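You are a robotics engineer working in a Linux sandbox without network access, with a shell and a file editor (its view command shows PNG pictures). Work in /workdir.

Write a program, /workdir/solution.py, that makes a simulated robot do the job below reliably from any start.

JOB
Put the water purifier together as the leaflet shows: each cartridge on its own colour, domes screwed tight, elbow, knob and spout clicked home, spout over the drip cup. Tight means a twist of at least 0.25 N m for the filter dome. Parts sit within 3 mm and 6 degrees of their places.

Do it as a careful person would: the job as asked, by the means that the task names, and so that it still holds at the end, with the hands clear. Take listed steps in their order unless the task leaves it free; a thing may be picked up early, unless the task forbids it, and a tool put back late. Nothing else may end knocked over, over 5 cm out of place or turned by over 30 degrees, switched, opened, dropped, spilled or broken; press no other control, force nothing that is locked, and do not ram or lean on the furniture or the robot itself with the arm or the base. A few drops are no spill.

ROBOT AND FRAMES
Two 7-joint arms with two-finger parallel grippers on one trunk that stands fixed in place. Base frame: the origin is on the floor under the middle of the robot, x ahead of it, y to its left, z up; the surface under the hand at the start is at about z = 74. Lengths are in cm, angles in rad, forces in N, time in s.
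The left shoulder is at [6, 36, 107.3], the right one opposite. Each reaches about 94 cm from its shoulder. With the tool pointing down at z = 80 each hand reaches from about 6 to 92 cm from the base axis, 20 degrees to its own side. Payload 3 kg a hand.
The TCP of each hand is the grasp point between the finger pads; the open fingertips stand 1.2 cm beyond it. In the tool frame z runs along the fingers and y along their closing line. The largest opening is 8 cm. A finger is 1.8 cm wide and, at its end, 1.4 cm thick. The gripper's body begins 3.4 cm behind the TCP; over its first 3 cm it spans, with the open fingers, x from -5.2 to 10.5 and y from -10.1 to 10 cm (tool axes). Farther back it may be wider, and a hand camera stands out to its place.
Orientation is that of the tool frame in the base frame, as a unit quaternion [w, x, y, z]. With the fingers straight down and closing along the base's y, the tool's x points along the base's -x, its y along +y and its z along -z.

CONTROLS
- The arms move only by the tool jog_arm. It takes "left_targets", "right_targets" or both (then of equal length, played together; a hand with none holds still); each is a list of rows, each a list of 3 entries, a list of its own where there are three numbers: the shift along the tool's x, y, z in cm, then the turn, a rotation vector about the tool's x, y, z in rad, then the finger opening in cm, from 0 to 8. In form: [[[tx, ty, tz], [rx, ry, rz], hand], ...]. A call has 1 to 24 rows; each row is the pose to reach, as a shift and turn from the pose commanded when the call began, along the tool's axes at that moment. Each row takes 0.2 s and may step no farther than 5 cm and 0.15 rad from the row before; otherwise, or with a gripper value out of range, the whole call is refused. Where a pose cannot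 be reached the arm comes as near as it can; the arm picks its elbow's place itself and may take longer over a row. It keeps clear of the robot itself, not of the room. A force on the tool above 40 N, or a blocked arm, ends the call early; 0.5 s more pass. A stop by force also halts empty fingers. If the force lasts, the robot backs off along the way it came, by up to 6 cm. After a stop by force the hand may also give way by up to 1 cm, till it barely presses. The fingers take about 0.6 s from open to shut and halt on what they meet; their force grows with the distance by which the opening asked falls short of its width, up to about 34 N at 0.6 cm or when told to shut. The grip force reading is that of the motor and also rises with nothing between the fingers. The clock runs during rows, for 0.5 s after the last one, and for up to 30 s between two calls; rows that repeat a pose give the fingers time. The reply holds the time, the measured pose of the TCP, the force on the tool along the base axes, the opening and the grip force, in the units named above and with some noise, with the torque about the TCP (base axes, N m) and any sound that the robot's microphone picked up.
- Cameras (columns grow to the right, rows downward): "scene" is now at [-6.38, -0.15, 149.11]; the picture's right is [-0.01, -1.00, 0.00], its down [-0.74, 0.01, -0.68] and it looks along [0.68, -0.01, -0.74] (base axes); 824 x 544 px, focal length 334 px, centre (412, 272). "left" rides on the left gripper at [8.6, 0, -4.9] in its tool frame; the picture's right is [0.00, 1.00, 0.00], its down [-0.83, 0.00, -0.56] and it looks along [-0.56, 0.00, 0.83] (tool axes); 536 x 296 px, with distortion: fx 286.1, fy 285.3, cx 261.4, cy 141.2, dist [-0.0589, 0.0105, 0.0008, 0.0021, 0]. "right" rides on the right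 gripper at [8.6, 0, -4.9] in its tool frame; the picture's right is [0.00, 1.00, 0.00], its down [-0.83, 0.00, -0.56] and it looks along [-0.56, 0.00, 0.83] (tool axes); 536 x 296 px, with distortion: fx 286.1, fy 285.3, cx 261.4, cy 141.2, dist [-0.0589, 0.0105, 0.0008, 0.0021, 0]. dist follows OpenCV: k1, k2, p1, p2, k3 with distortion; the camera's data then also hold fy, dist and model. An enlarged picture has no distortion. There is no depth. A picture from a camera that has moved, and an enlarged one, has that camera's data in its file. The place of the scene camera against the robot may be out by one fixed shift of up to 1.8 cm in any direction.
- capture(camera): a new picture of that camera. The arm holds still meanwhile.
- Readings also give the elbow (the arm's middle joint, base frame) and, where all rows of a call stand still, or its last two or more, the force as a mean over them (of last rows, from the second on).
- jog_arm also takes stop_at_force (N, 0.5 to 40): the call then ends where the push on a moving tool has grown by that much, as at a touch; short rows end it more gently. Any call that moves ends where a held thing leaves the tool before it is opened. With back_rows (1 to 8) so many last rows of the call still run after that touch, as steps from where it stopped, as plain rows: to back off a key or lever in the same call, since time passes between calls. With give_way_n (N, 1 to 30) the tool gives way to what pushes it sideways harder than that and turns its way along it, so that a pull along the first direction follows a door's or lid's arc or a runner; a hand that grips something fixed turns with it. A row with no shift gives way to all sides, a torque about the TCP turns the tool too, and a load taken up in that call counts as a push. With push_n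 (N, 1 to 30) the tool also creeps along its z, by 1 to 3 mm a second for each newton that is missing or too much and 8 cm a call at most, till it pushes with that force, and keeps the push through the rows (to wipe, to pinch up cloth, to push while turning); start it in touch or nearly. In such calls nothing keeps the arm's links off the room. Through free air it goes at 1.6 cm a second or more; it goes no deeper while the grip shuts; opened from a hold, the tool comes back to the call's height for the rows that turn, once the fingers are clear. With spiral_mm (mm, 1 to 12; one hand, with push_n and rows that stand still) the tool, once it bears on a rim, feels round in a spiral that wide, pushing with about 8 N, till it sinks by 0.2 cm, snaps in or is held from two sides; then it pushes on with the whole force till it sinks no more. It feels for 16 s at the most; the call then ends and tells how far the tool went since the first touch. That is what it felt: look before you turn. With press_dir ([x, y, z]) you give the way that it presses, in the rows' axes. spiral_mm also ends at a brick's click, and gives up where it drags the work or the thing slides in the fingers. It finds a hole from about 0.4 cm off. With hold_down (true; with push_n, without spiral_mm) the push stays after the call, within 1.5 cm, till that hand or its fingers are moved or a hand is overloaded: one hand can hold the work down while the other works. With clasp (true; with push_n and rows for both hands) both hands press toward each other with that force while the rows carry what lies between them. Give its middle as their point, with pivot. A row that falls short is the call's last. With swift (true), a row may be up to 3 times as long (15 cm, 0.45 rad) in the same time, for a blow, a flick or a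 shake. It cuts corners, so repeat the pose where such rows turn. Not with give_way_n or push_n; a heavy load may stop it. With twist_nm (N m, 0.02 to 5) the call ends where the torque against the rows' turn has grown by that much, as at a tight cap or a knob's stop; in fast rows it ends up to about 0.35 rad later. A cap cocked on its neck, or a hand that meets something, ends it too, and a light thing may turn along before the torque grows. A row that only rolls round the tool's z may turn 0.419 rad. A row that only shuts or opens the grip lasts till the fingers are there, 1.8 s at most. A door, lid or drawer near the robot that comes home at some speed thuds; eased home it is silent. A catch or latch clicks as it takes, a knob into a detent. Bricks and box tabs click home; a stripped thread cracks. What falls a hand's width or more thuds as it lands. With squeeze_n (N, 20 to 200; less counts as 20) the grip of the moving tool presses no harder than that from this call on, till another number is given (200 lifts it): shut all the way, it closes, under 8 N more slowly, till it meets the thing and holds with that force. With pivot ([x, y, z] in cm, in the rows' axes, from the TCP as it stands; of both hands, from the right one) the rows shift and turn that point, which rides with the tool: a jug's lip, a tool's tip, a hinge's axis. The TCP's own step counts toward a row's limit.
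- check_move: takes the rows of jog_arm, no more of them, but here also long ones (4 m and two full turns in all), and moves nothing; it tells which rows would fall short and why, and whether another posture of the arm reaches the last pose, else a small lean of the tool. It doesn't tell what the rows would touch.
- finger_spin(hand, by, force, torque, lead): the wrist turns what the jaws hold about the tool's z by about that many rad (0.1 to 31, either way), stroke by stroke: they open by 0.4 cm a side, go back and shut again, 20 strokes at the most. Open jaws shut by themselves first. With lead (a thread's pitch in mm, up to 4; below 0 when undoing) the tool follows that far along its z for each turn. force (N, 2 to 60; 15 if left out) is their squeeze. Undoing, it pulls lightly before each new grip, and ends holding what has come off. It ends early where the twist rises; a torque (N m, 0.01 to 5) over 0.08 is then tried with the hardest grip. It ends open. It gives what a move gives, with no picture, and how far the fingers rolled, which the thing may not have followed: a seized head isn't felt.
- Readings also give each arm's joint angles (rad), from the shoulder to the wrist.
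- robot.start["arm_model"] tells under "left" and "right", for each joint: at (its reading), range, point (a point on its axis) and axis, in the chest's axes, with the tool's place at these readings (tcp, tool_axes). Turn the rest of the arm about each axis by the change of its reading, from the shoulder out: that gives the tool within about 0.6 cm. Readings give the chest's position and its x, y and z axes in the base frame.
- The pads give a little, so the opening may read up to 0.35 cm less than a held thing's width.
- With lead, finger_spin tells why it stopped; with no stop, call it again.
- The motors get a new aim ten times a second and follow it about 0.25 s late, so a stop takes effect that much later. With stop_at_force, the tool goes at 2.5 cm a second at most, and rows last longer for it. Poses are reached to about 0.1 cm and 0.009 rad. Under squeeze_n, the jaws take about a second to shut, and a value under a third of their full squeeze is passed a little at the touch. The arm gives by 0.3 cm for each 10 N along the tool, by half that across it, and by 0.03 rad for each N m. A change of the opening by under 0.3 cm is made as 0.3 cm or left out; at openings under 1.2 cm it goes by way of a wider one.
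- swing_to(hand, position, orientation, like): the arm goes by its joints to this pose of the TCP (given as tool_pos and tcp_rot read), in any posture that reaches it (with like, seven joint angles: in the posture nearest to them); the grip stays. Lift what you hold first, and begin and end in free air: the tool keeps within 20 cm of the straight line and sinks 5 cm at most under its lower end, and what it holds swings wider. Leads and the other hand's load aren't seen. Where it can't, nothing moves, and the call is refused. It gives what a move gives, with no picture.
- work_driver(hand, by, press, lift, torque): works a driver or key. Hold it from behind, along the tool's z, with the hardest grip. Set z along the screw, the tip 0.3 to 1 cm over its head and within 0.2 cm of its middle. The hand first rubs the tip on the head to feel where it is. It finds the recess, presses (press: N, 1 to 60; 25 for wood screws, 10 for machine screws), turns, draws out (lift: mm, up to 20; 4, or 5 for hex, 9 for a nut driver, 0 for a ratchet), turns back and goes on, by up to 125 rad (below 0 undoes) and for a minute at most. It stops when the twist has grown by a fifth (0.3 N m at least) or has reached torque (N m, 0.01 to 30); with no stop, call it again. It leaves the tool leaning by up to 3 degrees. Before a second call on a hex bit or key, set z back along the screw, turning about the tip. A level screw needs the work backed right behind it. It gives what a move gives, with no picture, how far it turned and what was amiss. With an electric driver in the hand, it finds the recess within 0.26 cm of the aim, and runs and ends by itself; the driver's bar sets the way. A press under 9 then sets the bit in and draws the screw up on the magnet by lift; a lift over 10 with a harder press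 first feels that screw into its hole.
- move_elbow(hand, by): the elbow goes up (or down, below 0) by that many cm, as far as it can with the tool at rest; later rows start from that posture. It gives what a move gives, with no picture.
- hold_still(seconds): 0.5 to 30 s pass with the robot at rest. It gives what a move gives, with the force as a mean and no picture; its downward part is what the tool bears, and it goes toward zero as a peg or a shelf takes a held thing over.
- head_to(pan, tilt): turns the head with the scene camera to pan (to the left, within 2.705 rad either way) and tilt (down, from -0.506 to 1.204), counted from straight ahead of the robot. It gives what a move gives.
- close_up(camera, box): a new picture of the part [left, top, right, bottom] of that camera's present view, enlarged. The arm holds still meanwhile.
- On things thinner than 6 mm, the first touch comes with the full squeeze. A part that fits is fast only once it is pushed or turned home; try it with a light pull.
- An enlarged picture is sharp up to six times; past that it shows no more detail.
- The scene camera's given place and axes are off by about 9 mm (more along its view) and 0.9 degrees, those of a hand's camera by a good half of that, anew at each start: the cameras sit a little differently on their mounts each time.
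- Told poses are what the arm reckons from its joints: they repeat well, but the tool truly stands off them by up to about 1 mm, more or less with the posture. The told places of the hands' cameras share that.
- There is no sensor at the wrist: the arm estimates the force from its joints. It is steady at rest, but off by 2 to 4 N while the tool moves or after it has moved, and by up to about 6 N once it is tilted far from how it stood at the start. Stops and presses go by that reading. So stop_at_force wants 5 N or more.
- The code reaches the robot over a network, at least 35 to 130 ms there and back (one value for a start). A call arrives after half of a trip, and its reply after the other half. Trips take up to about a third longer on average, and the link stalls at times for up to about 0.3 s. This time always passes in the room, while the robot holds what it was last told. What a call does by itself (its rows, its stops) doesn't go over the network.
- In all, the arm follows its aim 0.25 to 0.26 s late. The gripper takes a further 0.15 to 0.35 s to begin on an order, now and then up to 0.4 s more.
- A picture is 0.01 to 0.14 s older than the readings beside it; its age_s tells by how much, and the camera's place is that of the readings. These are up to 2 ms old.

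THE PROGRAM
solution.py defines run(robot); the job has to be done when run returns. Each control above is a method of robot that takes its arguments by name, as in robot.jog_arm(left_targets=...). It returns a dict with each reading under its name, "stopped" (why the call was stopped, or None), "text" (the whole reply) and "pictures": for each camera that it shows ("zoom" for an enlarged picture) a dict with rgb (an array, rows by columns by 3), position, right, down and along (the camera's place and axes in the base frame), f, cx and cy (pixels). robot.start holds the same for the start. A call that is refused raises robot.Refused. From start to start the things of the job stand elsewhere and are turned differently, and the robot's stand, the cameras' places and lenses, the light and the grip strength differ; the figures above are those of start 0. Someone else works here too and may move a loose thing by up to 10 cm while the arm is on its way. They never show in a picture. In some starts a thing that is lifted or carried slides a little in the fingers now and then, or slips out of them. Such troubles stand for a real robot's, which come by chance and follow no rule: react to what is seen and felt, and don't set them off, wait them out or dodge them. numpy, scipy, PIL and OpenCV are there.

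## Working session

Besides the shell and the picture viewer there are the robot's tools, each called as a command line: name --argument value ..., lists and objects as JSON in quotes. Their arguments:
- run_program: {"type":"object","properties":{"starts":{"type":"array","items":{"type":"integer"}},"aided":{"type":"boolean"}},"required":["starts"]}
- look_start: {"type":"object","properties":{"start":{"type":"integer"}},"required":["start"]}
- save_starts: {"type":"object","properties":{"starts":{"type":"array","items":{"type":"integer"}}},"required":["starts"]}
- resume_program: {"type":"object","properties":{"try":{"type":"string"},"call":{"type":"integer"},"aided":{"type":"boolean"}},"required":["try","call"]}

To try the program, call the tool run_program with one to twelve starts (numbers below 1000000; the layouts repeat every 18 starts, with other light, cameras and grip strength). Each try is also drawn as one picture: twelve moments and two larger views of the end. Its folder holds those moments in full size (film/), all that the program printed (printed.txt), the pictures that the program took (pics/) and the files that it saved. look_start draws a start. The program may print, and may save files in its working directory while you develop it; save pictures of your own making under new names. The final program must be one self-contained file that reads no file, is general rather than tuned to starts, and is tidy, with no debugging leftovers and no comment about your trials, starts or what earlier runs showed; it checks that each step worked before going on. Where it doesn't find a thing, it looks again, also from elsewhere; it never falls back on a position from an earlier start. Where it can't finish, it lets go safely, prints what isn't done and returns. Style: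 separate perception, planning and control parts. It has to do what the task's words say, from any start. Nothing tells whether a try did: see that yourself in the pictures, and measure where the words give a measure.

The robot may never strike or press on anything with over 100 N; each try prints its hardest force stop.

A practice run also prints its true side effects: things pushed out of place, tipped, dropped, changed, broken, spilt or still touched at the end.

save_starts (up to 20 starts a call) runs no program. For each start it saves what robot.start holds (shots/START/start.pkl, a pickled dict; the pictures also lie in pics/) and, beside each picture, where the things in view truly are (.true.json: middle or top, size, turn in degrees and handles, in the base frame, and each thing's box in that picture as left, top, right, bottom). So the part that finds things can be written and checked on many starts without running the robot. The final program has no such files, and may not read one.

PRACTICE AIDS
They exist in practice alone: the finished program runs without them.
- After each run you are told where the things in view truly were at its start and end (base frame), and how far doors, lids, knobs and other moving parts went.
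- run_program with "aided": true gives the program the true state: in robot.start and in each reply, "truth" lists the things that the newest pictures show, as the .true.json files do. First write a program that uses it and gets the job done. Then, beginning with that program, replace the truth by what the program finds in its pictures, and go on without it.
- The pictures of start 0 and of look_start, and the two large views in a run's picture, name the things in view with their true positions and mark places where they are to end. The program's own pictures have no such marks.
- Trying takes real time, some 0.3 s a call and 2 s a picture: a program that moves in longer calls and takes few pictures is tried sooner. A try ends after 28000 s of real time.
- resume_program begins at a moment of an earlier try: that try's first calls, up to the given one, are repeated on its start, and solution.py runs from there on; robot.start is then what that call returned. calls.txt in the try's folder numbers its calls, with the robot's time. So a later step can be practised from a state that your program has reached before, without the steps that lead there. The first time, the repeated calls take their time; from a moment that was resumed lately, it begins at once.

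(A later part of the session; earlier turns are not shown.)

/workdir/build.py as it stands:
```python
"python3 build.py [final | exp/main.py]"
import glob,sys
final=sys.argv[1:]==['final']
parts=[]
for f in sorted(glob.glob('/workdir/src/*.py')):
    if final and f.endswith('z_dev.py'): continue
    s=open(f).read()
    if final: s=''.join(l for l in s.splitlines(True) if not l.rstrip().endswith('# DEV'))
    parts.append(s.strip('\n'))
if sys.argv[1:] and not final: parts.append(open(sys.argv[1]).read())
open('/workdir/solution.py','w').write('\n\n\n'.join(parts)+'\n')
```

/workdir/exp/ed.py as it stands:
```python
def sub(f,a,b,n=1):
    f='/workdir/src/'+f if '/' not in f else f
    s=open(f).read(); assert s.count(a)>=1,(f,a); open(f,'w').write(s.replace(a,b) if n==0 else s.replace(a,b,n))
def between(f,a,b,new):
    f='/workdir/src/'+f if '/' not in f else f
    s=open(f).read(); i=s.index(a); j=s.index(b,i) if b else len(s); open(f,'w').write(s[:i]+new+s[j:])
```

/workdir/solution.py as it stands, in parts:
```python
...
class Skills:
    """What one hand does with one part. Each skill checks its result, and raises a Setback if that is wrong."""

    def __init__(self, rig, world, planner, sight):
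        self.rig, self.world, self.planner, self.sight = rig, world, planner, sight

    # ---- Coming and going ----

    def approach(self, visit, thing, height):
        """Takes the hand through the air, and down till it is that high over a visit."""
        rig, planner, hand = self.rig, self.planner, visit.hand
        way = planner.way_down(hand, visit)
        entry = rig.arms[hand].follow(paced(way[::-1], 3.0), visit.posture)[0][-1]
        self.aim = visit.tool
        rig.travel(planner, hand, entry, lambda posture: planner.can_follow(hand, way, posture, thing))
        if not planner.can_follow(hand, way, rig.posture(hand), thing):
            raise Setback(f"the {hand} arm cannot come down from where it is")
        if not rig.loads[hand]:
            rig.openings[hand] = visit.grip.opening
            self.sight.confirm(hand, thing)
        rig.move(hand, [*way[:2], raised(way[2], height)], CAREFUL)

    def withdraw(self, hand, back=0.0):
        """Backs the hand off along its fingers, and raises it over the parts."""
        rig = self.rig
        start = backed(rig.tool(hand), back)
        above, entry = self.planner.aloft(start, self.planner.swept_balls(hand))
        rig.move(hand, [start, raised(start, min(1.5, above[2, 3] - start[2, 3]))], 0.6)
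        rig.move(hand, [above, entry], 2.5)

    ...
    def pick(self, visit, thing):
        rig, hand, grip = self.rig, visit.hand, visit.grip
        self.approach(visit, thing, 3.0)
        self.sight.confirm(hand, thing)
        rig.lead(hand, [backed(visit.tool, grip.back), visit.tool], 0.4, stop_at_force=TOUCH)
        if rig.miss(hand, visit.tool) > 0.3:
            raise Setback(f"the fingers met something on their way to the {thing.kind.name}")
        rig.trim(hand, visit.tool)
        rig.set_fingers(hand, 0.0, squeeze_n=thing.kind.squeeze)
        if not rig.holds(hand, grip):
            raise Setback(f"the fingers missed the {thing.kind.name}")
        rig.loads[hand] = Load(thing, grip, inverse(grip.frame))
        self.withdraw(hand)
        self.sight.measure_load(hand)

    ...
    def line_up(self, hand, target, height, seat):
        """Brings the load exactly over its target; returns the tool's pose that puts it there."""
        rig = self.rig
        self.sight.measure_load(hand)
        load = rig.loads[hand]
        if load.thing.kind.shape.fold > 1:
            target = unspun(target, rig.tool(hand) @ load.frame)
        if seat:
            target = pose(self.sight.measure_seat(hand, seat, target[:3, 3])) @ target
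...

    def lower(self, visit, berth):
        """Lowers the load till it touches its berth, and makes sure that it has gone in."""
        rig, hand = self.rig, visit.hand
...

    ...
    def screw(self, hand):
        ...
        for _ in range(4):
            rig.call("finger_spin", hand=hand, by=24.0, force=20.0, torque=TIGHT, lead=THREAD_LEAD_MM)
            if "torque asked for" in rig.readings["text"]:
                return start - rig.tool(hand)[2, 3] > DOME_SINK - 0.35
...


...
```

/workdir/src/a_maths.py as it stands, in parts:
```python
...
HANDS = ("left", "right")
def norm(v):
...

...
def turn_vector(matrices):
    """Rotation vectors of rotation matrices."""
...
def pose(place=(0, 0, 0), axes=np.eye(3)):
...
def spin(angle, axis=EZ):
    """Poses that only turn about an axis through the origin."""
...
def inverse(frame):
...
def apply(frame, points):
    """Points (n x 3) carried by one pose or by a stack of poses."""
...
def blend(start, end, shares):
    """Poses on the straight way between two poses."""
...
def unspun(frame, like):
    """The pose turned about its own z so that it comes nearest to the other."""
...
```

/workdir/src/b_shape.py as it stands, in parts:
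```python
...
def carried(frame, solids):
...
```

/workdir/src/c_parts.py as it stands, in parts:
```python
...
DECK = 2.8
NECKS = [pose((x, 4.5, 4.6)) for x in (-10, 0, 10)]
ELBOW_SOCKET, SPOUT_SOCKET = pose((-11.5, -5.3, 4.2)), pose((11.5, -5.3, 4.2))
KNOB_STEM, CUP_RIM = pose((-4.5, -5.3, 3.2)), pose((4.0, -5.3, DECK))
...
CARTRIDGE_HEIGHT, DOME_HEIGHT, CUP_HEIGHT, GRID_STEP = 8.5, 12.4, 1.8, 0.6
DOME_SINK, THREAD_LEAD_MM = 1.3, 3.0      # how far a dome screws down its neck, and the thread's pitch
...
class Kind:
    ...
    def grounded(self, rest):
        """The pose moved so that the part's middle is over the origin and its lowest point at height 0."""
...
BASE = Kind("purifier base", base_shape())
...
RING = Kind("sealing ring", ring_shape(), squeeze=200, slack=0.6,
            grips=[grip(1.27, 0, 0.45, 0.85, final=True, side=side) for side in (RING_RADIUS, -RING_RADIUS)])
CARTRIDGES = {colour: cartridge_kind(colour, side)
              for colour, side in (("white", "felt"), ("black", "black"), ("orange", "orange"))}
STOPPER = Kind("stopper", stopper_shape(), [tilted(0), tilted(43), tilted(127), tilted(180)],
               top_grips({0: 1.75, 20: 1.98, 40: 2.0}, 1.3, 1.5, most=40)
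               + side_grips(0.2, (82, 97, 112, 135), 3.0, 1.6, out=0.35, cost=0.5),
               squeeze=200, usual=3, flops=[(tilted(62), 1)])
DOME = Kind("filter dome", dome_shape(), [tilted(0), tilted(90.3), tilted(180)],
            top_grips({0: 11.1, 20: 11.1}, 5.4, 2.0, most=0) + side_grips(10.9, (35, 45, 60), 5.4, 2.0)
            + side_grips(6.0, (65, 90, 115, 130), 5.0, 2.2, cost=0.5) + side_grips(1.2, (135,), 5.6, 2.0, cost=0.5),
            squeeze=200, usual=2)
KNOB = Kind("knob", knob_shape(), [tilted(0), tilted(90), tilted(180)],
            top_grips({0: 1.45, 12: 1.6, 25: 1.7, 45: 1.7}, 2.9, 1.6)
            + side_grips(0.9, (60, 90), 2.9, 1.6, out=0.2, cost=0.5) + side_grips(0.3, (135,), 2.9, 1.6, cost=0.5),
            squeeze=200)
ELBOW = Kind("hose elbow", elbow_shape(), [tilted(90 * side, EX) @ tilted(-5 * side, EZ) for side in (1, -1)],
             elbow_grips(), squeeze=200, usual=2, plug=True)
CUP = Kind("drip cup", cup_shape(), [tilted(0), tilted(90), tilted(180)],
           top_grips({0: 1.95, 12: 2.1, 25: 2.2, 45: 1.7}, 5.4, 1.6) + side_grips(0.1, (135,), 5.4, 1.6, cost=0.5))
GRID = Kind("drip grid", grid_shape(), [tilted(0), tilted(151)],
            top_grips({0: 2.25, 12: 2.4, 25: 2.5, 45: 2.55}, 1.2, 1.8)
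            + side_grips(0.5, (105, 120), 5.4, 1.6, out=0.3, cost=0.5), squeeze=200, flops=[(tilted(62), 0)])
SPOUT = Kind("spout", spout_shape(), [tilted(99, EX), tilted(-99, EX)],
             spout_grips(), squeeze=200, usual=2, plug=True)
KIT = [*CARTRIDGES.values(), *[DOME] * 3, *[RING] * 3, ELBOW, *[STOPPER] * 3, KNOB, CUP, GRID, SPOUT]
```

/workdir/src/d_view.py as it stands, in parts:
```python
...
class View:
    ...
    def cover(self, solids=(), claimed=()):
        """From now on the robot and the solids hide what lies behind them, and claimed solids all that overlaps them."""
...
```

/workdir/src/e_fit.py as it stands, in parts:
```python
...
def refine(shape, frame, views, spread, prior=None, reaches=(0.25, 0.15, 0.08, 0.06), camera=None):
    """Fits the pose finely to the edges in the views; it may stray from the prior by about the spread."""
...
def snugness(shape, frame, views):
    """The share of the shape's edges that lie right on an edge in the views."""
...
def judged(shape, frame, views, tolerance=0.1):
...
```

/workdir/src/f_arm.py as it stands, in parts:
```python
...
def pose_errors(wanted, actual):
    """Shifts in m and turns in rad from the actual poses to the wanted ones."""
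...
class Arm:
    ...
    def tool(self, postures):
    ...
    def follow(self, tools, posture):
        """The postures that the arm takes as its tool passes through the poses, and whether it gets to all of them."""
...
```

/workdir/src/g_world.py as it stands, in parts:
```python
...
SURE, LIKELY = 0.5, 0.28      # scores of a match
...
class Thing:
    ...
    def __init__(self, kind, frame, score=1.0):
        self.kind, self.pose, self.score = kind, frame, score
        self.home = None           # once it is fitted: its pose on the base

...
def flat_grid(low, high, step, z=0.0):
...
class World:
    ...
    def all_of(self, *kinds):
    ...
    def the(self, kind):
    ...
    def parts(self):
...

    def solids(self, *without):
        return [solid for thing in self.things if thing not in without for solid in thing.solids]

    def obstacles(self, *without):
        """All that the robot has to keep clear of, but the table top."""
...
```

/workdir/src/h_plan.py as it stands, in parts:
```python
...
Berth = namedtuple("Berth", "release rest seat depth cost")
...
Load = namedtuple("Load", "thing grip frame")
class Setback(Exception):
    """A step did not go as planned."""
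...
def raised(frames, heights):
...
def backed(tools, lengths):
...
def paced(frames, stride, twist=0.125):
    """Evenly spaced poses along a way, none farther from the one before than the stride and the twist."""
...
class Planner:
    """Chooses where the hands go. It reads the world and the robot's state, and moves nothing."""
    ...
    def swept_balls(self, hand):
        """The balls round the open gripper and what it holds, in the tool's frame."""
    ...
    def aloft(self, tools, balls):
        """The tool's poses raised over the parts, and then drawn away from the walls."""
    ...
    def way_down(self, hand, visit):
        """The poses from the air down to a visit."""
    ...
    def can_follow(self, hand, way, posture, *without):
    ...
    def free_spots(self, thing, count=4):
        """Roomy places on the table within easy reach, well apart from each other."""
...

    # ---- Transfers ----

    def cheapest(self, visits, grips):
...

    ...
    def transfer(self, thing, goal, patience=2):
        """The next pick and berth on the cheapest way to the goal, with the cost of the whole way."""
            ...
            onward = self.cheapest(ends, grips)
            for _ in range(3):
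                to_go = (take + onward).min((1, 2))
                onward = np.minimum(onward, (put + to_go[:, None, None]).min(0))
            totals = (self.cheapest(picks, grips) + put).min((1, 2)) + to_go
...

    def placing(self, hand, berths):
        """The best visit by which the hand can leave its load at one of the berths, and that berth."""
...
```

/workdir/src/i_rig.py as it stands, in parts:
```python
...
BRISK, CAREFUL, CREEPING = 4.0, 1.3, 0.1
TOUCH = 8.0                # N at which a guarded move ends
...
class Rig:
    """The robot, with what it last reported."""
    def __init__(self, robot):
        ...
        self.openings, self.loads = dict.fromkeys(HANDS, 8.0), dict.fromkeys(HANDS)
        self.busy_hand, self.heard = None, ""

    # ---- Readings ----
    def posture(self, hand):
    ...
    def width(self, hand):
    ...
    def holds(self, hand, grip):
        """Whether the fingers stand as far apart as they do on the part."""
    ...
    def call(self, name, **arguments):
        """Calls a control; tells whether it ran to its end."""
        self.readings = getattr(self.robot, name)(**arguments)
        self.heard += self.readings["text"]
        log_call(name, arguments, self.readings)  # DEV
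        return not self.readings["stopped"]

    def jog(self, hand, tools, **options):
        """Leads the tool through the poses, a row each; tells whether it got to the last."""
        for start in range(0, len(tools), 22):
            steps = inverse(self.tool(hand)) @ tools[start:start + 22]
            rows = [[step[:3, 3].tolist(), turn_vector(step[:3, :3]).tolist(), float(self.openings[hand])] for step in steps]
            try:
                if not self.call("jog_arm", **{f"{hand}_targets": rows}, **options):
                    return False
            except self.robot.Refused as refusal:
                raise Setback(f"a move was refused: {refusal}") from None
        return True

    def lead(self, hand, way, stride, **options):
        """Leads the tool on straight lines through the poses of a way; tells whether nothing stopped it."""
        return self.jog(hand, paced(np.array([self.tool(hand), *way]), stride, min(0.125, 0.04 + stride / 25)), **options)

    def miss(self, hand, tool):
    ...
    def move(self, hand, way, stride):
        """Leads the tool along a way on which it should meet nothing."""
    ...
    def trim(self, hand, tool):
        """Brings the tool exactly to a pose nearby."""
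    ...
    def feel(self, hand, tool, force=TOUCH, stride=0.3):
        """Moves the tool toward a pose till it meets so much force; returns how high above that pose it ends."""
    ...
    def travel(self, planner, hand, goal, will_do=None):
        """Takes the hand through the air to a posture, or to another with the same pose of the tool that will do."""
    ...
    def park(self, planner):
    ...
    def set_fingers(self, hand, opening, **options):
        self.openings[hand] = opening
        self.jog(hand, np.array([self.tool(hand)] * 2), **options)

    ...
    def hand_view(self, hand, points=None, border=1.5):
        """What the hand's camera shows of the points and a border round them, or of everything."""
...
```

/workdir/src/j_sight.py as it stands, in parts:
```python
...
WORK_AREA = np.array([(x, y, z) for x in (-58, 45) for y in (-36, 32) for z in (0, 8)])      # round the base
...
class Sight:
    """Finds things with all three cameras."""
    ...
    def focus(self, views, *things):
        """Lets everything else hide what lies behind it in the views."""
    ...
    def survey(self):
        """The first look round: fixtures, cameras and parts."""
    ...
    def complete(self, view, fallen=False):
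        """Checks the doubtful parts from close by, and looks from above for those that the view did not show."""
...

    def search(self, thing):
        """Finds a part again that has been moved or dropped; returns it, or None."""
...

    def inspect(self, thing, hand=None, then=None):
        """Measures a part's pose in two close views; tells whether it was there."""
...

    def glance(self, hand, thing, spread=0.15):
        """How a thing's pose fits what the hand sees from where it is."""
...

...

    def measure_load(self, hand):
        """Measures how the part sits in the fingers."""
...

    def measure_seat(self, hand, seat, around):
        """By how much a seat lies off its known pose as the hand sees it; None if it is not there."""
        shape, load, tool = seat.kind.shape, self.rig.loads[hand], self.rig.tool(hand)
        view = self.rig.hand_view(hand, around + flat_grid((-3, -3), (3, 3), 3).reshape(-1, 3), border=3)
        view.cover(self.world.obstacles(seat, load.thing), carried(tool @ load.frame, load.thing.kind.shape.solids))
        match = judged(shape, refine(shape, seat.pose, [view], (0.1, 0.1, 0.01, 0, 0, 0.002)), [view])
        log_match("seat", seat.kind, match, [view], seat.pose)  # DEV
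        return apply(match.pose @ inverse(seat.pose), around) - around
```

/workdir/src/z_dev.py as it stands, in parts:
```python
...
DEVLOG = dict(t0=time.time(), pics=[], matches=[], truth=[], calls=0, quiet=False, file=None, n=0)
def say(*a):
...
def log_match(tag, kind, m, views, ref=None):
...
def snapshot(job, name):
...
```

View /workdir/pics/s.png

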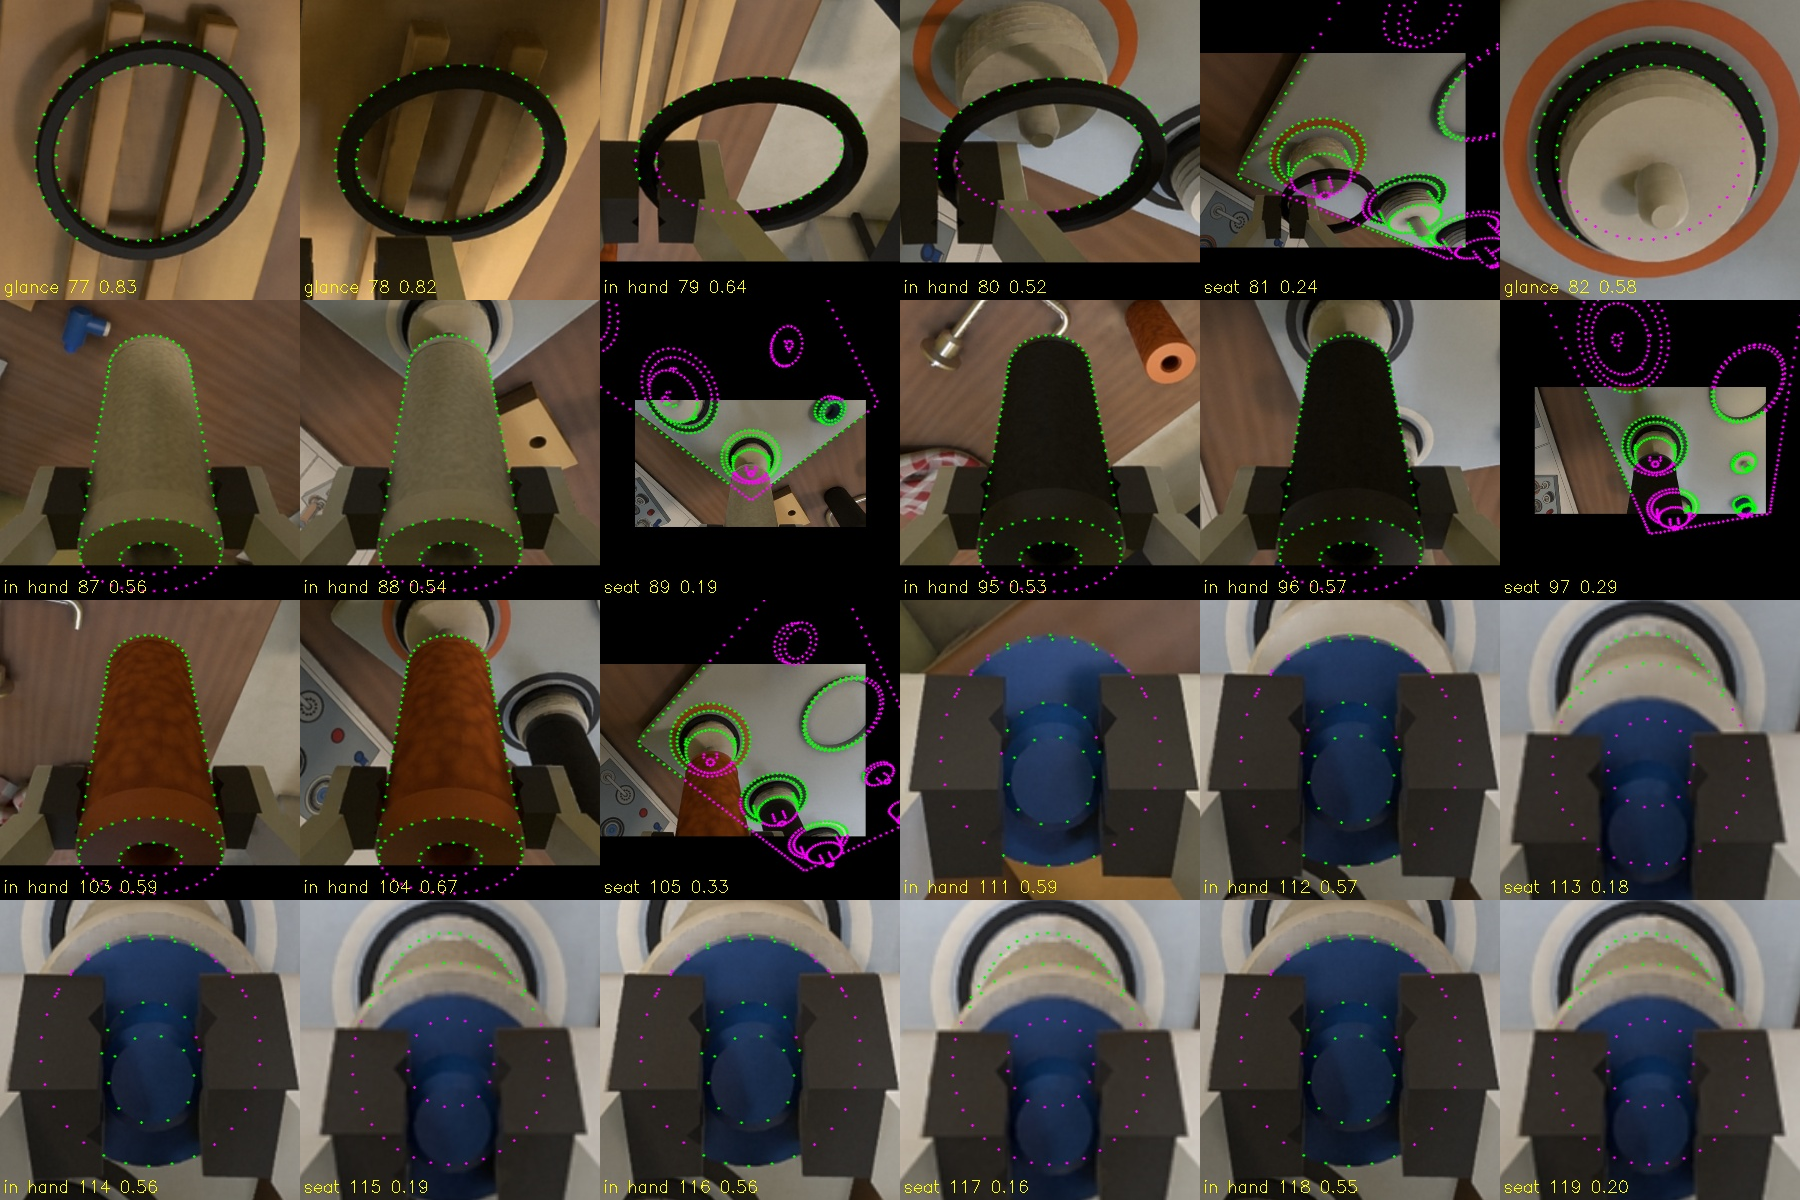

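```bash
cd /workdir && cat > exp/main_settle.py <<'EOF'
def run(robot):
    rig = Rig(robot); h = 'right'
    def go(cmd, new, n, **o):
        T = blend(cmd, new, np.arange(1, n + 1) / n); st = inverse(cmd) @ T
        rows = [[s[:3, 3].tolist(), turn_vector(s[:3, :3]).tolist(), 8.0] for s in st]
        rig.readings = robot.jog_arm(right_targets=rows, **o); e = pose_errors(rig.tool(h), new)
        return new, np.r_[e[:3] * 1000, e[3:] * 1000]
    cmd = rig.tool(h); cmd, e = go(cmd, pose((3, 8, -6)) @ cmd, 8); print('long', e.round(1))
    for name, n, shifts, o in (('still', 2, [(0, 0, 0)] * 3, {}),
            ('lat1', 1, [(.1, 0, 0), (-.1, 0, 0), (0, .1, 0), (0, -.1, 0), (0, .05, 0), (0, .05, 0)], {}),
            ('lat5', 5, [(.1, 0, 0), (-.1, 0, 0), (0, .1, 0), (0, -.1, 0), (0, .05, 0), (0, .05, 0)], {}),
            ('down1', 1, [(0, 0, -.4)] * 4, {}), ('down4', 4, [(0, 0, -.4)] * 4, {}),
            ('down4s', 4, [(0, 0, -.4)] * 4, dict(stop_at_force=8)), ('down10s', 10, [(0, 0, -2)] * 2, dict(stop_at_force=8))):
        out = []
        for s in shifts:
            cmd, e = go(cmd, pose(s) @ cmd, n, **o); out.append(' '.join('%.1f' % v for v in e[:3]) + ' r%.0f' % norm(e[3:]))
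        print(name, ' | '.join(out))
    out = []
    for k in range(4):
        rig.readings = robot.hold_still(seconds=.5); e = pose_errors(rig.tool(h), cmd); out.append((e[:3] * 1000).round(1).tolist())
    print('hold', out)
EOF
python3 build.py exp/main_settle.py
```

```text
(no output)
```

run_program --starts '[42,43]' --aided true

```text
start 42: the program ran to its end; ended at 42 s after 34 calls; force stops 0; side effects: none; picture: runs/024_start42/film.png
truly, at the start (base frame, cm): purifier base middle [61.9, -27.6, 77.1], turned -87.0 degrees; sealing ring middle [45.3, -10.8, 75.7], turned -100.0 degrees; sediment cartridge middle [70.9, 5.5, 78.2], turned -59.0 degrees; cartridge stopper middle [31.0, -43.8, 75.3], turned -32.0 degrees; sealing ring middle [44.0, -18.2, 75.7], turned -100.0 degrees; carbon cartridge middle [60.8, -1.8, 78.2], turned -97.0 degrees; cartridge stopper middle [33.4, -37.8, 75.3], turned 59.0 degrees; sealing ring middle [42.8, -25.6, 75.7], turned -100.0 degrees; mineral cartridge middle [50.4, -1.7, 78.2], turned 36.0 degrees; cartridge stopper middle [64.8, -51.9, 75.3], turned 85.0 degrees; drip cup middle [48.4, -55.3, 74.9], turned 7.0 degrees; drip grid middle [37.6, -58.5, 75.1], turned -99.0 degrees; filter dome middle [50.2, -47.2, 80.2], turned -103.0 degrees; filter dome middle [57.4, -51.0, 80.2], turned -113.0 degrees; filter dome middle [74.3, -58.4, 76.7], turned -10.0 degrees; hose elbow middle [78.8, 2.0, 75.0], turned -92.0 degrees
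truly, at the end (base frame, cm): purifier base middle [61.9, -27.6, 77.1], turned -87.0 degrees; sealing ring middle [45.3, -10.8, 75.7], turned -100.0 degrees; sediment cartridge middle [70.9, 5.5, 78.2], turned -59.0 degrees; cartridge stopper middle [31.0, -43.8, 75.3], turned -32.0 degrees; sealing ring middle [44.0, -18.2, 75.7], turned -100.0 degrees; carbon cartridge middle [60.8, -1.8, 78.2], turned -97.0 degrees; cartridge stopper middle [33.4, -37.8, 75.3], turned 59.0 degrees; sealing ring middle [42.8, -25.6, 75.7], turned -100.0 degrees; mineral cartridge middle [50.4, -1.7, 78.2], turned 36.0 degrees; cartridge stopper middle [64.8, -51.9, 75.3], turned 85.0 degrees; drip cup middle [48.4, -55.3, 74.9], turned 7.0 degrees; drip grid middle [37.6, -58.5, 75.1], turned -99.0 degrees; filter dome middle [50.2, -47.2, 80.2], turned -103.0 degrees; filter dome middle [57.4, -51.0, 80.2], turned -113.0 degrees; filter dome middle [74.3, -58.4, 76.7], turned -10.0 degrees; hose elbow middle [78.8, 2.0, 75.0], turned -92.0 degrees
long [ 0.1  0.  -0.1  0.   0.   0. ]
still -0.1 -0.1 -0.3 r0 | -0.1 -0.1 -0.3 r0 | -0.1 -0.2 -0.3 r0
lat1 -0.3 -0.5 -0.2 r0 | 0.0 -0.3 -0.2 r2 | 0.2 -0.3 -0.2 r0 | -0.1 0.0 0.0 r0 | -0.1 -0.5 0.0 r0 | 0.3 0.0 -0.3 r0
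lat5 -0.7 -0.1 -0.2 r0 | 0.3 -0.1 -0.2 r0 | -0.2 -0.2 -0.2 r0 | 0.2 -0.1 -0.3 r0 | 0.2 -0.6 -0.3 r0 | -0.4 0.1 -0.2 r0
down1 -0.4 0.0 0.2 r0 | -0.1 0.1 -0.1 r0 | -0.1 -0.2 -0.5 r0 | 0.0 -0.2 -0.1 r0
down4 -0.3 -0.2 0.2 r0 | -0.1 -0.2 0.1 r0 | 0.0 -0.2 0.0 r0 | 0.1 0.0 -0.4 r0
down4s 0.4 -0.1 -0.2 r0 | 0.1 0.0 0.5 r0 | 0.1 -0.2 -0.2 r0 | 0.4 -0.3 -0.3 r0
down10s -0.1 0.2 -0.1 r0 | 0.0 0.6 0.0 r0
hold [[0.0, 0.6, 0.3], [0.0, 0.6, 0.2], [0.0, 0.6, 0.3], [0.0, 0.6, 0.3]]

start 43: the program ran to its end; ended at 45 s after 34 calls; force stops 0; side effects: none; picture: runs/024_start43/film.png
truly, at the start (base frame, cm): purifier base middle [57.2, -22.7, 77.1], turned -96.0 degrees; sealing ring middle [42.5, -7.5, 75.7], turned -99.0 degrees; sediment cartridge middle [55.6, 1.6, 78.2], turned -40.0 degrees; cartridge stopper middle [46.7, 2.2, 75.3], turned 136.0 degrees; sealing ring middle [41.4, -14.9, 75.7], turned -99.0 degrees; carbon cartridge middle [52.4, 17.0, 78.2], turned 57.0 degrees; cartridge stopper middle [31.3, -43.4, 75.3], turned 35.0 degrees; sealing ring middle [40.2, -22.4, 75.7], turned -99.0 degrees; mineral cartridge middle [58.3, 9.0, 78.2], turned 171.0 degrees; cartridge stopper middle [32.6, -20.1, 75.3], turned 74.0 degrees; drip cup middle [60.2, -58.0, 74.9], turned 26.0 degrees; drip grid middle [33.6, -53.3, 75.1], turned 112.0 degrees; filter dome middle [48.4, -53.4, 76.7], turned 88.0 degrees; filter dome middle [53.7, -46.0, 76.7], turned 84.0 degrees; filter dome middle [77.3, -50.6, 76.7], turned 72.0 degrees; hose elbow middle [71.6, -21.3, 75.0], turned -94.0 degrees
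truly, at the end (base frame, cm): purifier base middle [57.2, -22.7, 77.1], turned -96.0 degrees; sealing ring middle [42.5, -7.5, 75.7], turned -99.0 degrees; sediment cartridge middle [55.6, 1.6, 78.2], turned -40.0 degrees; cartridge stopper middle [46.7, 2.2, 75.3], turned 136.0 degrees; sealing ring middle [41.4, -14.9, 75.7], turned -99.0 degrees; carbon cartridge middle [52.4, 17.0, 78.2], turned 57.0 degrees; cartridge stopper middle [31.3, -43.4, 75.3], turned 35.0 degrees; sealing ring middle [40.2, -22.4, 75.7], turned -99.0 degrees; mineral cartridge middle [58.3, 9.0, 78.2], turned 171.0 degrees; cartridge stopper middle [32.6, -20.1, 75.3], turned 74.0 degrees; drip cup middle [60.2, -58.0, 74.9], turned 26.0 degrees; drip grid middle [33.6, -53.3, 75.1], turned 112.0 degrees; filter dome middle [48.4, -53.4, 76.7], turned 88.0 degrees; filter dome middle [53.7, -46.0, 76.7], turned 84.0 degrees; filter dome middle [77.3, -50.6, 76.7], turned 72.0 degrees; hose elbow middle [71.6, -21.3, 75.0], turned -94.0 degrees
long [ 0.6 -0.4  0.3 -2.  -0.  -2. ]
still 0.5 -0.7 0.3 r0 | 0.5 -0.6 0.3 r0 | 0.5 -0.7 0.3 r0
lat1 0.4 -1.0 0.3 r0 | 0.5 -0.6 0.2 r0 | 0.6 -0.7 0.1 r0 | 0.5 -0.6 0.3 r0 | 0.5 -1.1 0.3 r0 | 0.8 -0.6 0.3 r0
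lat5 -0.2 -0.6 0.3 r0 | 0.8 -0.6 0.3 r0 | 0.3 -0.2 0.2 r0 | 0.0 -0.4 0.2 r0 | 0.0 -0.9 0.2 r0 | 0.3 -0.4 0.2 r0
down1 0.2 -0.3 0.2 r0 | 0.3 -0.4 -0.4 r0 | 0.2 -0.4 -0.5 r0 | 0.2 -0.2 -0.1 r0
down4 0.3 -0.2 -0.2 r0 | 0.3 -0.5 0.2 r0 | 0.5 -0.4 0.1 r0 | 0.7 -0.1 0.4 r0
down4s 1.1 -0.3 0.3 r0 | 0.6 -0.2 0.3 r0 | 0.9 -0.4 0.2 r0 | 0.1 0.1 -0.3 r0
down10s 0.1 -0.1 0.3 r0 | 0.2 -0.2 0.4 r0
hold [[0.2, -0.2, 0.5], [0.2, -0.2, 0.5], [0.2, -0.2, 0.5], [0.2, -0.2, 0.5]]
```

```bash
cd /workdir/exp && python3 - <<'EOF'
from ed import *
sub('i_rig.py','''        self.busy_hand, self.heard = None, ""
''','''        self.aims = {hand: self.tool(hand) for hand in HANDS}      # the poses commanded, as far as they are known
        self.busy_hand, self.heard = None, ""
''')
sub('i_rig.py','''        self.heard += self.readings["text"]
''','''        self.heard += self.readings["text"]
        if "hand" in arguments:
            self.aims[arguments["hand"]] = self.tool(arguments["hand"])
''')
between('i_rig.py','''        for start in range(0, len(tools), 22):''','''    def lead(''','''        for start in range(0, len(tools), 22):
            some = tools[start:start + 22]
            rows = [[step[:3, 3].tolist(), turn_vector(step[:3, :3]).tolist(), float(self.openings[hand])]
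                    for step in inverse(self.aims[hand]) @ some]
            try:
                arrived = self.call("jog_arm", **{f"{hand}_targets": rows}, **options)
            except self.robot.Refused as refusal:
                raise Setback(f"a move was refused: {refusal}") from None
            self.aims[hand] = blend(some[-1], self.tool(hand), [0.4 if arrived and self.miss(hand, some[-1]) < 0.2 else 1])[0]
            if not arrived:
                return False
        return True

''')
sub('i_rig.py','paced(np.array([self.tool(hand), *way])','paced(np.array([self.aims[hand], *way])')
sub('i_rig.py','''        for _ in range(3):
            if self.miss(hand, tool) > 0.05:
                self.move(hand, [tool], 0.6)''','''        for near in (0.06, 0.1):
            if self.miss(hand, tool) > near:
                self.move(hand, [tool], 0.6)''')
sub('i_rig.py','np.array([self.tool(hand)] * 2)','np.array([self.aims[hand]] * 2)')
sub('g_world.py','''        self.home = None           # once it is fitted: its pose on the base''','''        self.home = None           # the step of the job by which it has been fitted''')
sub('g_world.py','''    def solids(self, *without):''','''    def move_base(self, frame):
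        """Gives the base a new pose, with all that is fitted on it."""
        base = self.the(BASE)
        for thing in [part for part in self.parts if part.home] + [base]:
            thing.pose = frame @ inverse(base.pose) @ thing.pose

    def solids(self, *without):''')
between('j_sight.py','    def search(self, thing):','    def inspect(','''    def review(self):
        """After a mishap: checks from afar where everything is, and finds again what has moved."""
        world = self.world
        self.rig.park(self.planner)
        mosaic = self.rig.mosaic(apply(world.the(BASE).pose, WORK_AREA))
        for thing in world.things:
            match = self.match_in([mosaic], thing)
            if thing.kind in KIT and self.contradicts(match, thing):
                thing.score = 0.0
        world.mirages = []
        self.complete(mosaic, fallen=True)

''')
between('j_sight.py','    def glance(','    def measure_load(','''    def match_in(self, views, thing, spread=0.15):
        """How a thing's pose fits the views, once it has been put right a little."""
        shape, sway = thing.kind.shape, spread / thing.kind.shape.size
        match = judged(shape, refine(shape, thing.pose, self.focus(views, thing), np.repeat([spread, sway], 3)), views)
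        log_match("glance", thing.kind, match, views, thing.pose)  # DEV
        return match

    def contradicts(self, match, thing):
        shift = norm(apply(match.pose, thing.kind.shape.centre) - thing.centre)
        return match.share > 0.3 and (match.score < 0.7 * LIKELY or shift > 0.4)

    def glance(self, hand, thing):
        return self.match_in([self.rig.hand_view(hand, apply(thing.pose, thing.kind.shape.hull))], thing)

    def confirm(self, hand, thing):
        """Makes sure that a part is still where it was measured."""
        if self.contradicts(self.glance(hand, thing), thing):
            thing.score = 0.0
            raise Setback(f"the {thing.kind.name} has moved")

''')
between('j_sight.py','    def measure_seat(',None,'''    def measure_seat(self, hand, seat, around):
        """By how much a seat lies off its known pose at a point, as the hand sees it past its load."""
        shape, load, tool = seat.kind.shape, self.rig.loads[hand], self.rig.tool(hand)
        view = self.rig.hand_view(hand, around + flat_grid((-3, -3), (3, 3), 3).reshape(-1, 3), border=3)
        view.cover(self.world.obstacles(seat, load.thing), carried(tool @ load.frame, load.thing.kind.shape.solids))
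        match = judged(shape, refine(shape, seat.pose, [view], (0.1, 0.1, 0.01, 0, 0, 0.002)), [view])
        log_match("seat", seat.kind, match, [view], seat.pose)  # DEV
        return (apply(match.pose @ inverse(seat.pose), around) - around) * (snugness(shape, match.pose, [view]) > 0.6)
''')
EOF
cat > ../src/k_skills.py <<'EOF'
# ======================================================================================
# Control: picking, placing and fastening
# ======================================================================================

HOVER = 1.0                # height over a seat at which a part is lined up with it
FIRM_PUSH = 28.0           # N
TIGHT = 0.4                # N m; a dome counts as tight from 0.25 on


class Skills:
    """What one hand does with one part. Each skill checks its result, and raises a Setback if that is wrong."""

    def __init__(self, rig, world, planner, sight):
        self.rig, self.world, self.planner, self.sight = rig, world, planner, sight
        self.last_visit = None

    # ---- Coming and going ----

    def approach(self, visit, thing, height):
        """Takes the hand through the air, and down till it is that high over a visit."""
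        rig, planner, hand = self.rig, self.planner, visit.hand
        self.last_visit, way = visit, planner.way_down(hand, visit)
        entry = rig.arms[hand].follow(paced(way[::-1], 3.0), visit.posture)[0][-1]
        rig.travel(planner, hand, entry, lambda posture: planner.can_follow(hand, way, posture, thing))
        if not planner.can_follow(hand, way, rig.posture(hand), thing):
            raise Setback(f"the {hand} arm cannot come down from where it is")
        if not rig.loads[hand]:
            rig.openings[hand] = visit.grip.opening
            self.sight.confirm(hand, thing)
        rig.move(hand, [*way[:2], raised(way[2], height)], CAREFUL)

    def withdraw(self, hand, back=0.0):
        """Backs the hand off along its fingers, and raises it over the parts."""
        rig = self.rig
        start = backed(rig.aims[hand], back)
        above, entry = self.planner.aloft(start, self.planner.swept_balls(hand))
        rig.move(hand, [start, raised(start, min(1.5, above[2, 3] - start[2, 3]))], 0.6)
        rig.move(hand, [above, entry], 2.5)

    # ---- Picking ----

    def grasp(self, visit, thing):
        rig, hand, grip = self.rig, visit.hand, visit.grip
        self.approach(visit, thing, 3.0)
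        self.sight.confirm(hand, thing)
        rig.lead(hand, [backed(visit.tool, grip.back), visit.tool], 0.4, stop_at_force=TOUCH)
        if rig.miss(hand, visit.tool) > 0.3:
            raise Setback(f"the fingers met something on their way to the {thing.kind.name}")
        rig.set_fingers(hand, 0.0, squeeze_n=thing.kind.squeeze)
        if not rig.holds(hand, grip):
            raise Setback(f"the fingers missed the {thing.kind.name}")
        rig.loads[hand] = Load(thing, grip, inverse(grip.frame))

    def pick(self, visit, thing):
        self.grasp(visit, thing)
        self.withdraw(visit.hand)
        self.sight.measure_load(visit.hand)

    # ---- Placing ----

    def line_up(self, hand, target, height, seat):
        """Brings the load exactly over its target; returns the tool's pose that puts it there."""
        rig = self.rig
        self.sight.measure_load(hand)
        load = rig.loads[hand]
        if load.thing.kind.shape.fold > 1:
            target = unspun(target, rig.tool(hand) @ load.frame)
        if seat:
            target = pose(self.sight.measure_seat(hand, seat, target[:3, 3])) @ target
        tool = target @ inverse(load.frame)
        rig.trim(hand, raised(tool, height))
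        return tool

    def lower(self, visit, berth):
        """Lowers the load till it touches its berth, and makes sure that it has gone in."""
        rig, hand = self.rig, visit.hand
        thing, entry = rig.loads[hand].thing, min(berth.depth, 1.6)
        self.approach(visit, thing, berth.depth + HOVER + 0.5)
        tool = self.line_up(hand, visit.part, berth.depth + HOVER, berth.seat)
        if berth.depth > entry:
            if rig.feel(hand, raised(tool, HOVER)) > 0.3:
                raise Setback(f"the {thing.kind.name} does not pass over what is under it")
            tool = self.line_up(hand, visit.part, HOVER, berth.seat)
        for _ in range(3):
            left = rig.feel(hand, raised(tool, -0.1), stride=0.2) - 0.1
            say('left %.2f' % left, (rig.tool(hand) - tool)[:2, 3].round(2))  # DEV
            if left < max(0.3, entry - 0.3):
                return tool
            rig.move(hand, [raised(tool, entry + HOVER)], 0.6)
            tool = self.line_up(hand, visit.part, entry + HOVER, berth.seat)
        raise Setback(f"the {thing.kind.name} does not go in")

    def let_go(self, hand, rest):
        rig = self.rig
        thing, grip, _ = rig.loads[hand]
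        rig.loads[hand], thing.pose = None, rest
        rig.set_fingers(hand, grip.opening)
        self.withdraw(hand, grip.back)

    def put_down(self, hand):
        """Leaves the load on a free part of the table."""
        thing = self.rig.loads[hand].thing
        for berths in (self.planner.berths(thing, False), self.planner.berths(thing, True), self.planner.makeshifts(hand)):
            visit, berth = self.planner.placing(hand, berths) if berths else (None, None)
            if visit:
                self.lower(visit, berth)
                return self.let_go(hand, berth.rest)
        raise Setback(f"there is no place for the {thing.kind.name}")

    # ---- Fastening; each tells whether the load is home ----

    def settle(self, hand, tool):
        return self.rig.tool(hand)[2, 3] - tool[2, 3] < 0.25

    def push(self, hand, tool):
        if self.rig.tool(hand)[2, 3] - tool[2, 3] > 0.08:
            self.rig.feel(hand, raised(tool, -1.0), FIRM_PUSH, CREEPING)
        return self.settle(hand, tool)

    def click(self, hand, tool):
        if "snap" not in self.rig.heard:
            self.rig.feel(hand, raised(tool, -1.2), FIRM_PUSH, CREEPING)
        return "snap" in self.rig.heard

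    def screw(self, hand, tool):
        for _ in range(4):
            self.rig.call("finger_spin", hand=hand, by=24.0, force=20.0, torque=TIGHT, lead=THREAD_LEAD_MM)
            if "torque asked for" in self.rig.readings["text"]:
                return self.settle(hand, raised(tool, -DOME_SINK))
        return False

    # ---- After a setback ----

    def recover(self):
        """Gets both hands up in the air, and empty."""
        rig = self.rig
        if self.last_visit:
            self.planner.failed.append(self.last_visit.tool)
            self.last_visit = None
        for hand, load in rig.loads.items():
            if load and not rig.holds(hand, load.grip):
                self.world.things.remove(load.thing)
                rig.loads[hand] = None
            if not rig.loads[hand] and rig.openings[hand] < 1:
                rig.set_fingers(hand, min(rig.width(hand) + 1.3, 8.0))
            if hand == rig.busy_hand:
                self.withdraw(hand)
            if rig.loads[hand]:
                self.put_down(hand)
EOF
cat > ../src/l_job.py <<'EOF'
# ======================================================================================
# The job: the leaflet's steps, one after the other
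# ======================================================================================

# A step: the part's pose on the base when it is let go, how far it sinks after that, how deep it
# reaches into its seat, the skill that takes it home, and the step whose part is its seat, if the base is not.
Step = namedtuple("Step", "kind place sink depth fasten seat", defaults=[None])
PATIENCE = 6               # setbacks that one step may suffer


def leaflet_steps(paint):
    cup = Step(CUP, CUP_RIM, 0, 0.5, Skills.settle)
    return [*(Step(RING, neck, neck[2, 3] - DECK, 0.6, Skills.settle) for neck in NECKS),
            *(Step(CARTRIDGES[paint[index]], neck, 0, 1.6, Skills.push) for index, neck in enumerate(NECKS)),
            *(Step(STOPPER, raised(neck, CARTRIDGE_HEIGHT), 0, 1.0, Skills.push) for neck in NECKS),
            *(Step(DOME, neck, DOME_SINK, CARTRIDGE_HEIGHT + 1.7, Skills.screw) for neck in NECKS),
            Step(KNOB, KNOB_STEM, 0, 1.1, Skills.click),
            Step(ELBOW, ELBOW_SOCKET @ spin(np.pi), 0, 1.2, Skills.click),
            cup, Step(GRID, raised(CUP_RIM, CUP_HEIGHT - GRID_STEP), 0, GRID_STEP, Skills.settle, cup),
            Step(SPOUT, SPOUT_SOCKET @ spin(np.pi), 0, 1.2, Skills.click)]


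class Job:
    def __init__(self, robot):
        self.rig, self.world = Rig(robot), World()
        DEVLOG['world'] = self.world  # DEV
        self.planner = Planner(self.world, self.rig)
        self.sight = Sight(self.rig, self.world, self.planner)
        self.skills = Skills(self.rig, self.world, self.planner, self.sight)
        self.steps = []

    def part_of(self, step):
        return next((part for part in self.world.parts if part.home is step), None)

    def open_steps(self):
        return [step for step in self.steps if not self.part_of(step)]

    def goal_of(self, step):
        base = self.world.the(BASE)
        release = base.pose @ step.place
        return Berth(release, raised(release, -step.sink), self.part_of(step.seat) if step.seat else base, step.depth, 0.0)

    def advance(self, step):
        """Takes one part one move nearer to the step's end."""
        goal = self.goal_of(step)
        loose = [part for part in self.world.all_of(step.kind) if not part.home]
        if not loose:
            raise Setback(f"no {step.kind.name} is in sight")
        thing, (cost, pick, berth) = min(((part, self.planner.transfer(part, goal)) for part in loose), key=lambda pair: pair[1][0])
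        if not self.sight.inspect(thing, pick and pick.hand, pick and pick.posture):
            thing.score = 0.0
            raise Setback(f"the {thing.kind.name} is not where it was")
        cost, pick, berth = self.planner.transfer(thing, goal)
        if not np.isfinite(cost):
            raise RuntimeError(f"no way to take the {thing.kind.name} to its place")
        say('PLAN', thing.kind.name, '%.1f' % cost, pick.hand, 'grip', [g is pick.grip for g in thing.kind.grips].index(True), 'goal' if berth is goal else berth.rest[:3, 3].round(1))  # DEV
        self.skills.pick(pick, thing)
        visit, berth = self.planner.placing(pick.hand, [berth])
        if visit is None:
            raise Setback(f"the {thing.kind.name} cannot be put down as it is held")
        self.rig.heard = ""
        tool = self.skills.lower(visit, berth)
        home = berth is goal and step.fasten(self.skills, pick.hand, tool)
        say('home', home, 'left %.2f' % (self.rig.tool(pick.hand) - tool)[2, 3])  # DEV
        self.skills.let_go(pick.hand, berth.rest)
        if berth is goal:
            if not home:
                raise RuntimeError(f"the {thing.kind.name} is not fast")
            self.sight.confirm(pick.hand, thing)
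            thing.home = step

    def run(self):
        self.sight.survey()
        snapshot(self, 'world.pkl')  # DEV
        self.steps, setbacks, shaken = leaflet_steps(self.world.paint), [], False
        while self.open_steps():
            step = self.open_steps()[0]
            try:
                if shaken:
                    self.skills.recover()
                    self.sight.review()
                    shaken = False
                self.advance(step)
            except Setback as setback:
                print(f"setback: {setback}")
                say('SETBACK', setback)  # DEV
                setbacks, shaken = setbacks + [step], True
                if sum(other is step for other in setbacks) > PATIENCE:
                    break
        self.rig.park(self.planner)


def run(robot):
    Job(robot).run()
EOF
python3 - <<'EOF'
from ed import *
sub('h_plan.py','''    # ---- Transfers ----
''','''    def makeshifts(self, hand):
        """Places on the table for the load as it hangs in the hand, whether or not it can rest so."""
        load = self.state.loads[hand]
        frame = load.thing.kind.grounded(pose(axes=(self.state.tool(hand) @ load.frame)[:3, :3]))
        lift = max(-np.min(apply(frame @ inverse(load.frame), self.swept_balls(hand)[:, :3])[:, 2] - self.swept_balls(hand)[:, 3]) + 0.6, 0)
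        return [Berth(raised(place, lift), place, None, 0.0, 0.0) for spot in self.free_spots(load.thing)
                for place in pose(spot) @ spin(np.arange(8) * np.pi / 4) @ frame]

    # ---- Transfers ----
''')
sub('l_job.py','PATIENCE = 6 ','PATIENCE = 2 ')
EOF
cd .. && python3 build.py && python3 -c "import solution" && echo ok
```

```text
ok
```

run_program --starts '[42,50]' --aided true

```text
start 42: the program ran to its end; ended at 493 s after 382 calls; force stops 0; side effects: none; picture: runs/025_start42/film.png
truly, at the start (base frame, cm): purifier base middle [61.9, -27.6, 77.1], turned -87.0 degrees; sealing ring middle [45.3, -10.8, 75.7], turned -100.0 degrees; sediment cartridge middle [70.9, 5.5, 78.2], turned -59.0 degrees; cartridge stopper middle [31.0, -43.8, 75.3], turned -32.0 degrees; sealing ring middle [44.0, -18.2, 75.7], turned -100.0 degrees; carbon cartridge middle [60.8, -1.8, 78.2], turned -97.0 degrees; cartridge stopper middle [33.4, -37.8, 75.3], turned 59.0 degrees; sealing ring middle [42.8, -25.6, 75.7], turned -100.0 degrees; mineral cartridge middle [50.4, -1.7, 78.2], turned 36.0 degrees; cartridge stopper middle [64.8, -51.9, 75.3], turned 85.0 degrees; drip cup middle [48.4, -55.3, 74.9], turned 7.0 degrees; drip grid middle [37.6, -58.5, 75.1], turned -99.0 degrees; filter dome middle [50.2, -47.2, 80.2], turned -103.0 degrees; filter dome middle [57.4, -51.0, 80.2], turned -113.0 degrees; filter dome middle [74.3, -58.4, 76.7], turned -10.0 degrees; hose elbow middle [78.8, 2.0, 75.0], turned -92.0 degrees
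truly, at the end (base frame, cm): purifier base middle [61.8, -27.5, 77.1], turned -87.0 degrees; sealing ring middle [66.0, -17.4, 77.0], turned -111.0 degrees; sediment cartridge middle [65.9, -17.4, 82.8], turned -28.0 degrees; cartridge stopper middle [65.9, -17.4, 87.4], turned -75.0 degrees; sealing ring middle [66.5, -27.2, 77.0], turned -48.0 degrees; carbon cartridge middle [66.4, -27.4, 82.8], turned -143.0 degrees; cartridge stopper middle [66.4, -27.3, 87.4], turned -179.0 degrees; sealing ring middle [66.9, -37.3, 77.0], turned -155.0 degrees; mineral cartridge middle [66.9, -37.3, 82.8], turned 9.0 degrees; cartridge stopper middle [70.9, -45.1, 75.2], turned 178.0 degrees; drip cup middle [48.4, -55.3, 74.9], turned 7.0 degrees; drip grid middle [37.6, -58.5, 75.1], turned -99.0 degrees; filter dome middle [50.2, -47.2, 80.2], turned -103.0 degrees; filter dome middle [57.4, -51.0, 80.2], turned -113.0 degrees; filter dome middle [74.3, -58.4, 76.7], turned -10.0 degrees; hose elbow middle [78.8, 2.0, 75.0], turned -92.0 degrees
setback: the right hand did not get where it should (None)
setback: the stopper has moved
setback: the right hand did not get where it should (None)
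EXC RuntimeError('no way to take the stopper to its place')
750 s 448 MB pics 134 open 9

start 50: the program ran to its end; ended at 512 s after 398 calls; force stops 0; side effects: wp stopper1 is still touched; picture: runs/025_start50/film.png
truly, at the start (base frame, cm): purifier base middle [60.3, -23.7, 77.1], turned -92.0 degrees; sealing ring middle [41.6, -8.2, 75.7], turned -99.0 degrees; sediment cartridge middle [46.9, 4.9, 78.2], turned -107.0 degrees; cartridge stopper middle [44.8, -30.8, 75.2], turned 77.0 degrees; sealing ring middle [40.4, -15.6, 75.7], turned -99.0 degrees; carbon cartridge middle [58.1, -1.2, 78.2], turned -8.0 degrees; cartridge stopper middle [32.6, -16.6, 75.3], turned -4.0 degrees; sealing ring middle [39.2, -23.0, 75.7], turned -99.0 degrees; mineral cartridge middle [49.1, 11.6, 78.2], turned 112.0 degrees; cartridge stopper middle [63.0, -44.4, 75.3], turned -166.0 degrees; drip cup middle [29.1, -54.6, 74.9], turned -14.0 degrees; drip grid middle [36.0, -55.2, 75.1], turned -99.0 degrees; filter dome middle [44.0, -52.7, 76.7], turned -31.0 degrees; filter dome middle [54.7, -55.3, 76.7], turned -161.0 degrees; filter dome middle [71.7, -51.7, 76.7], turned 125.0 degrees; hose elbow middle [56.0, 8.2, 75.0], turned -36.0 degrees
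truly, at the end (base frame, cm): purifier base middle [60.1, -23.6, 77.1], turned -92.0 degrees; sealing ring middle [65.1, -13.8, 77.0], turned -130.0 degrees; sediment cartridge middle [65.2, -13.8, 82.8], turned -144.0 degrees; cartridge stopper middle [44.8, -30.8, 75.2], turned 77.0 degrees; sealing ring middle [64.8, -23.8, 77.0], turned -163.0 degrees; carbon cartridge middle [40.7, -37.7, 153.9], turned -12.0 degrees; cartridge stopper middle [37.6, -36.5, 157.0], turned 71.0 degrees; sealing ring middle [64.3, -33.8, 77.0], turned -149.0 degrees; mineral cartridge middle [64.4, -33.8, 82.8], turned 53.0 degrees; cartridge stopper middle [65.2, -13.8, 87.4], turned -149.0 degrees; drip cup middle [29.1, -54.6, 74.9], turned -14.0 degrees; drip grid middle [36.0, -55.2, 75.1], turned -99.0 degrees; filter dome middle [44.0, -52.7, 76.7], turned -31.0 degrees; filter dome middle [54.7, -55.3, 76.7], turned -161.0 degrees; filter dome middle [77.2, -48.9, 76.8], turned 121.0 degrees; hose elbow middle [56.0, 8.2, 75.0], turned -36.0 degrees
setback: the right hand did not get where it should (None)
setback: the right hand did not get where it should (None)
setback: the right hand did not get where it should (None)
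setback: the stopper does not go in
805 s 462 MB pics 136 open 10
```

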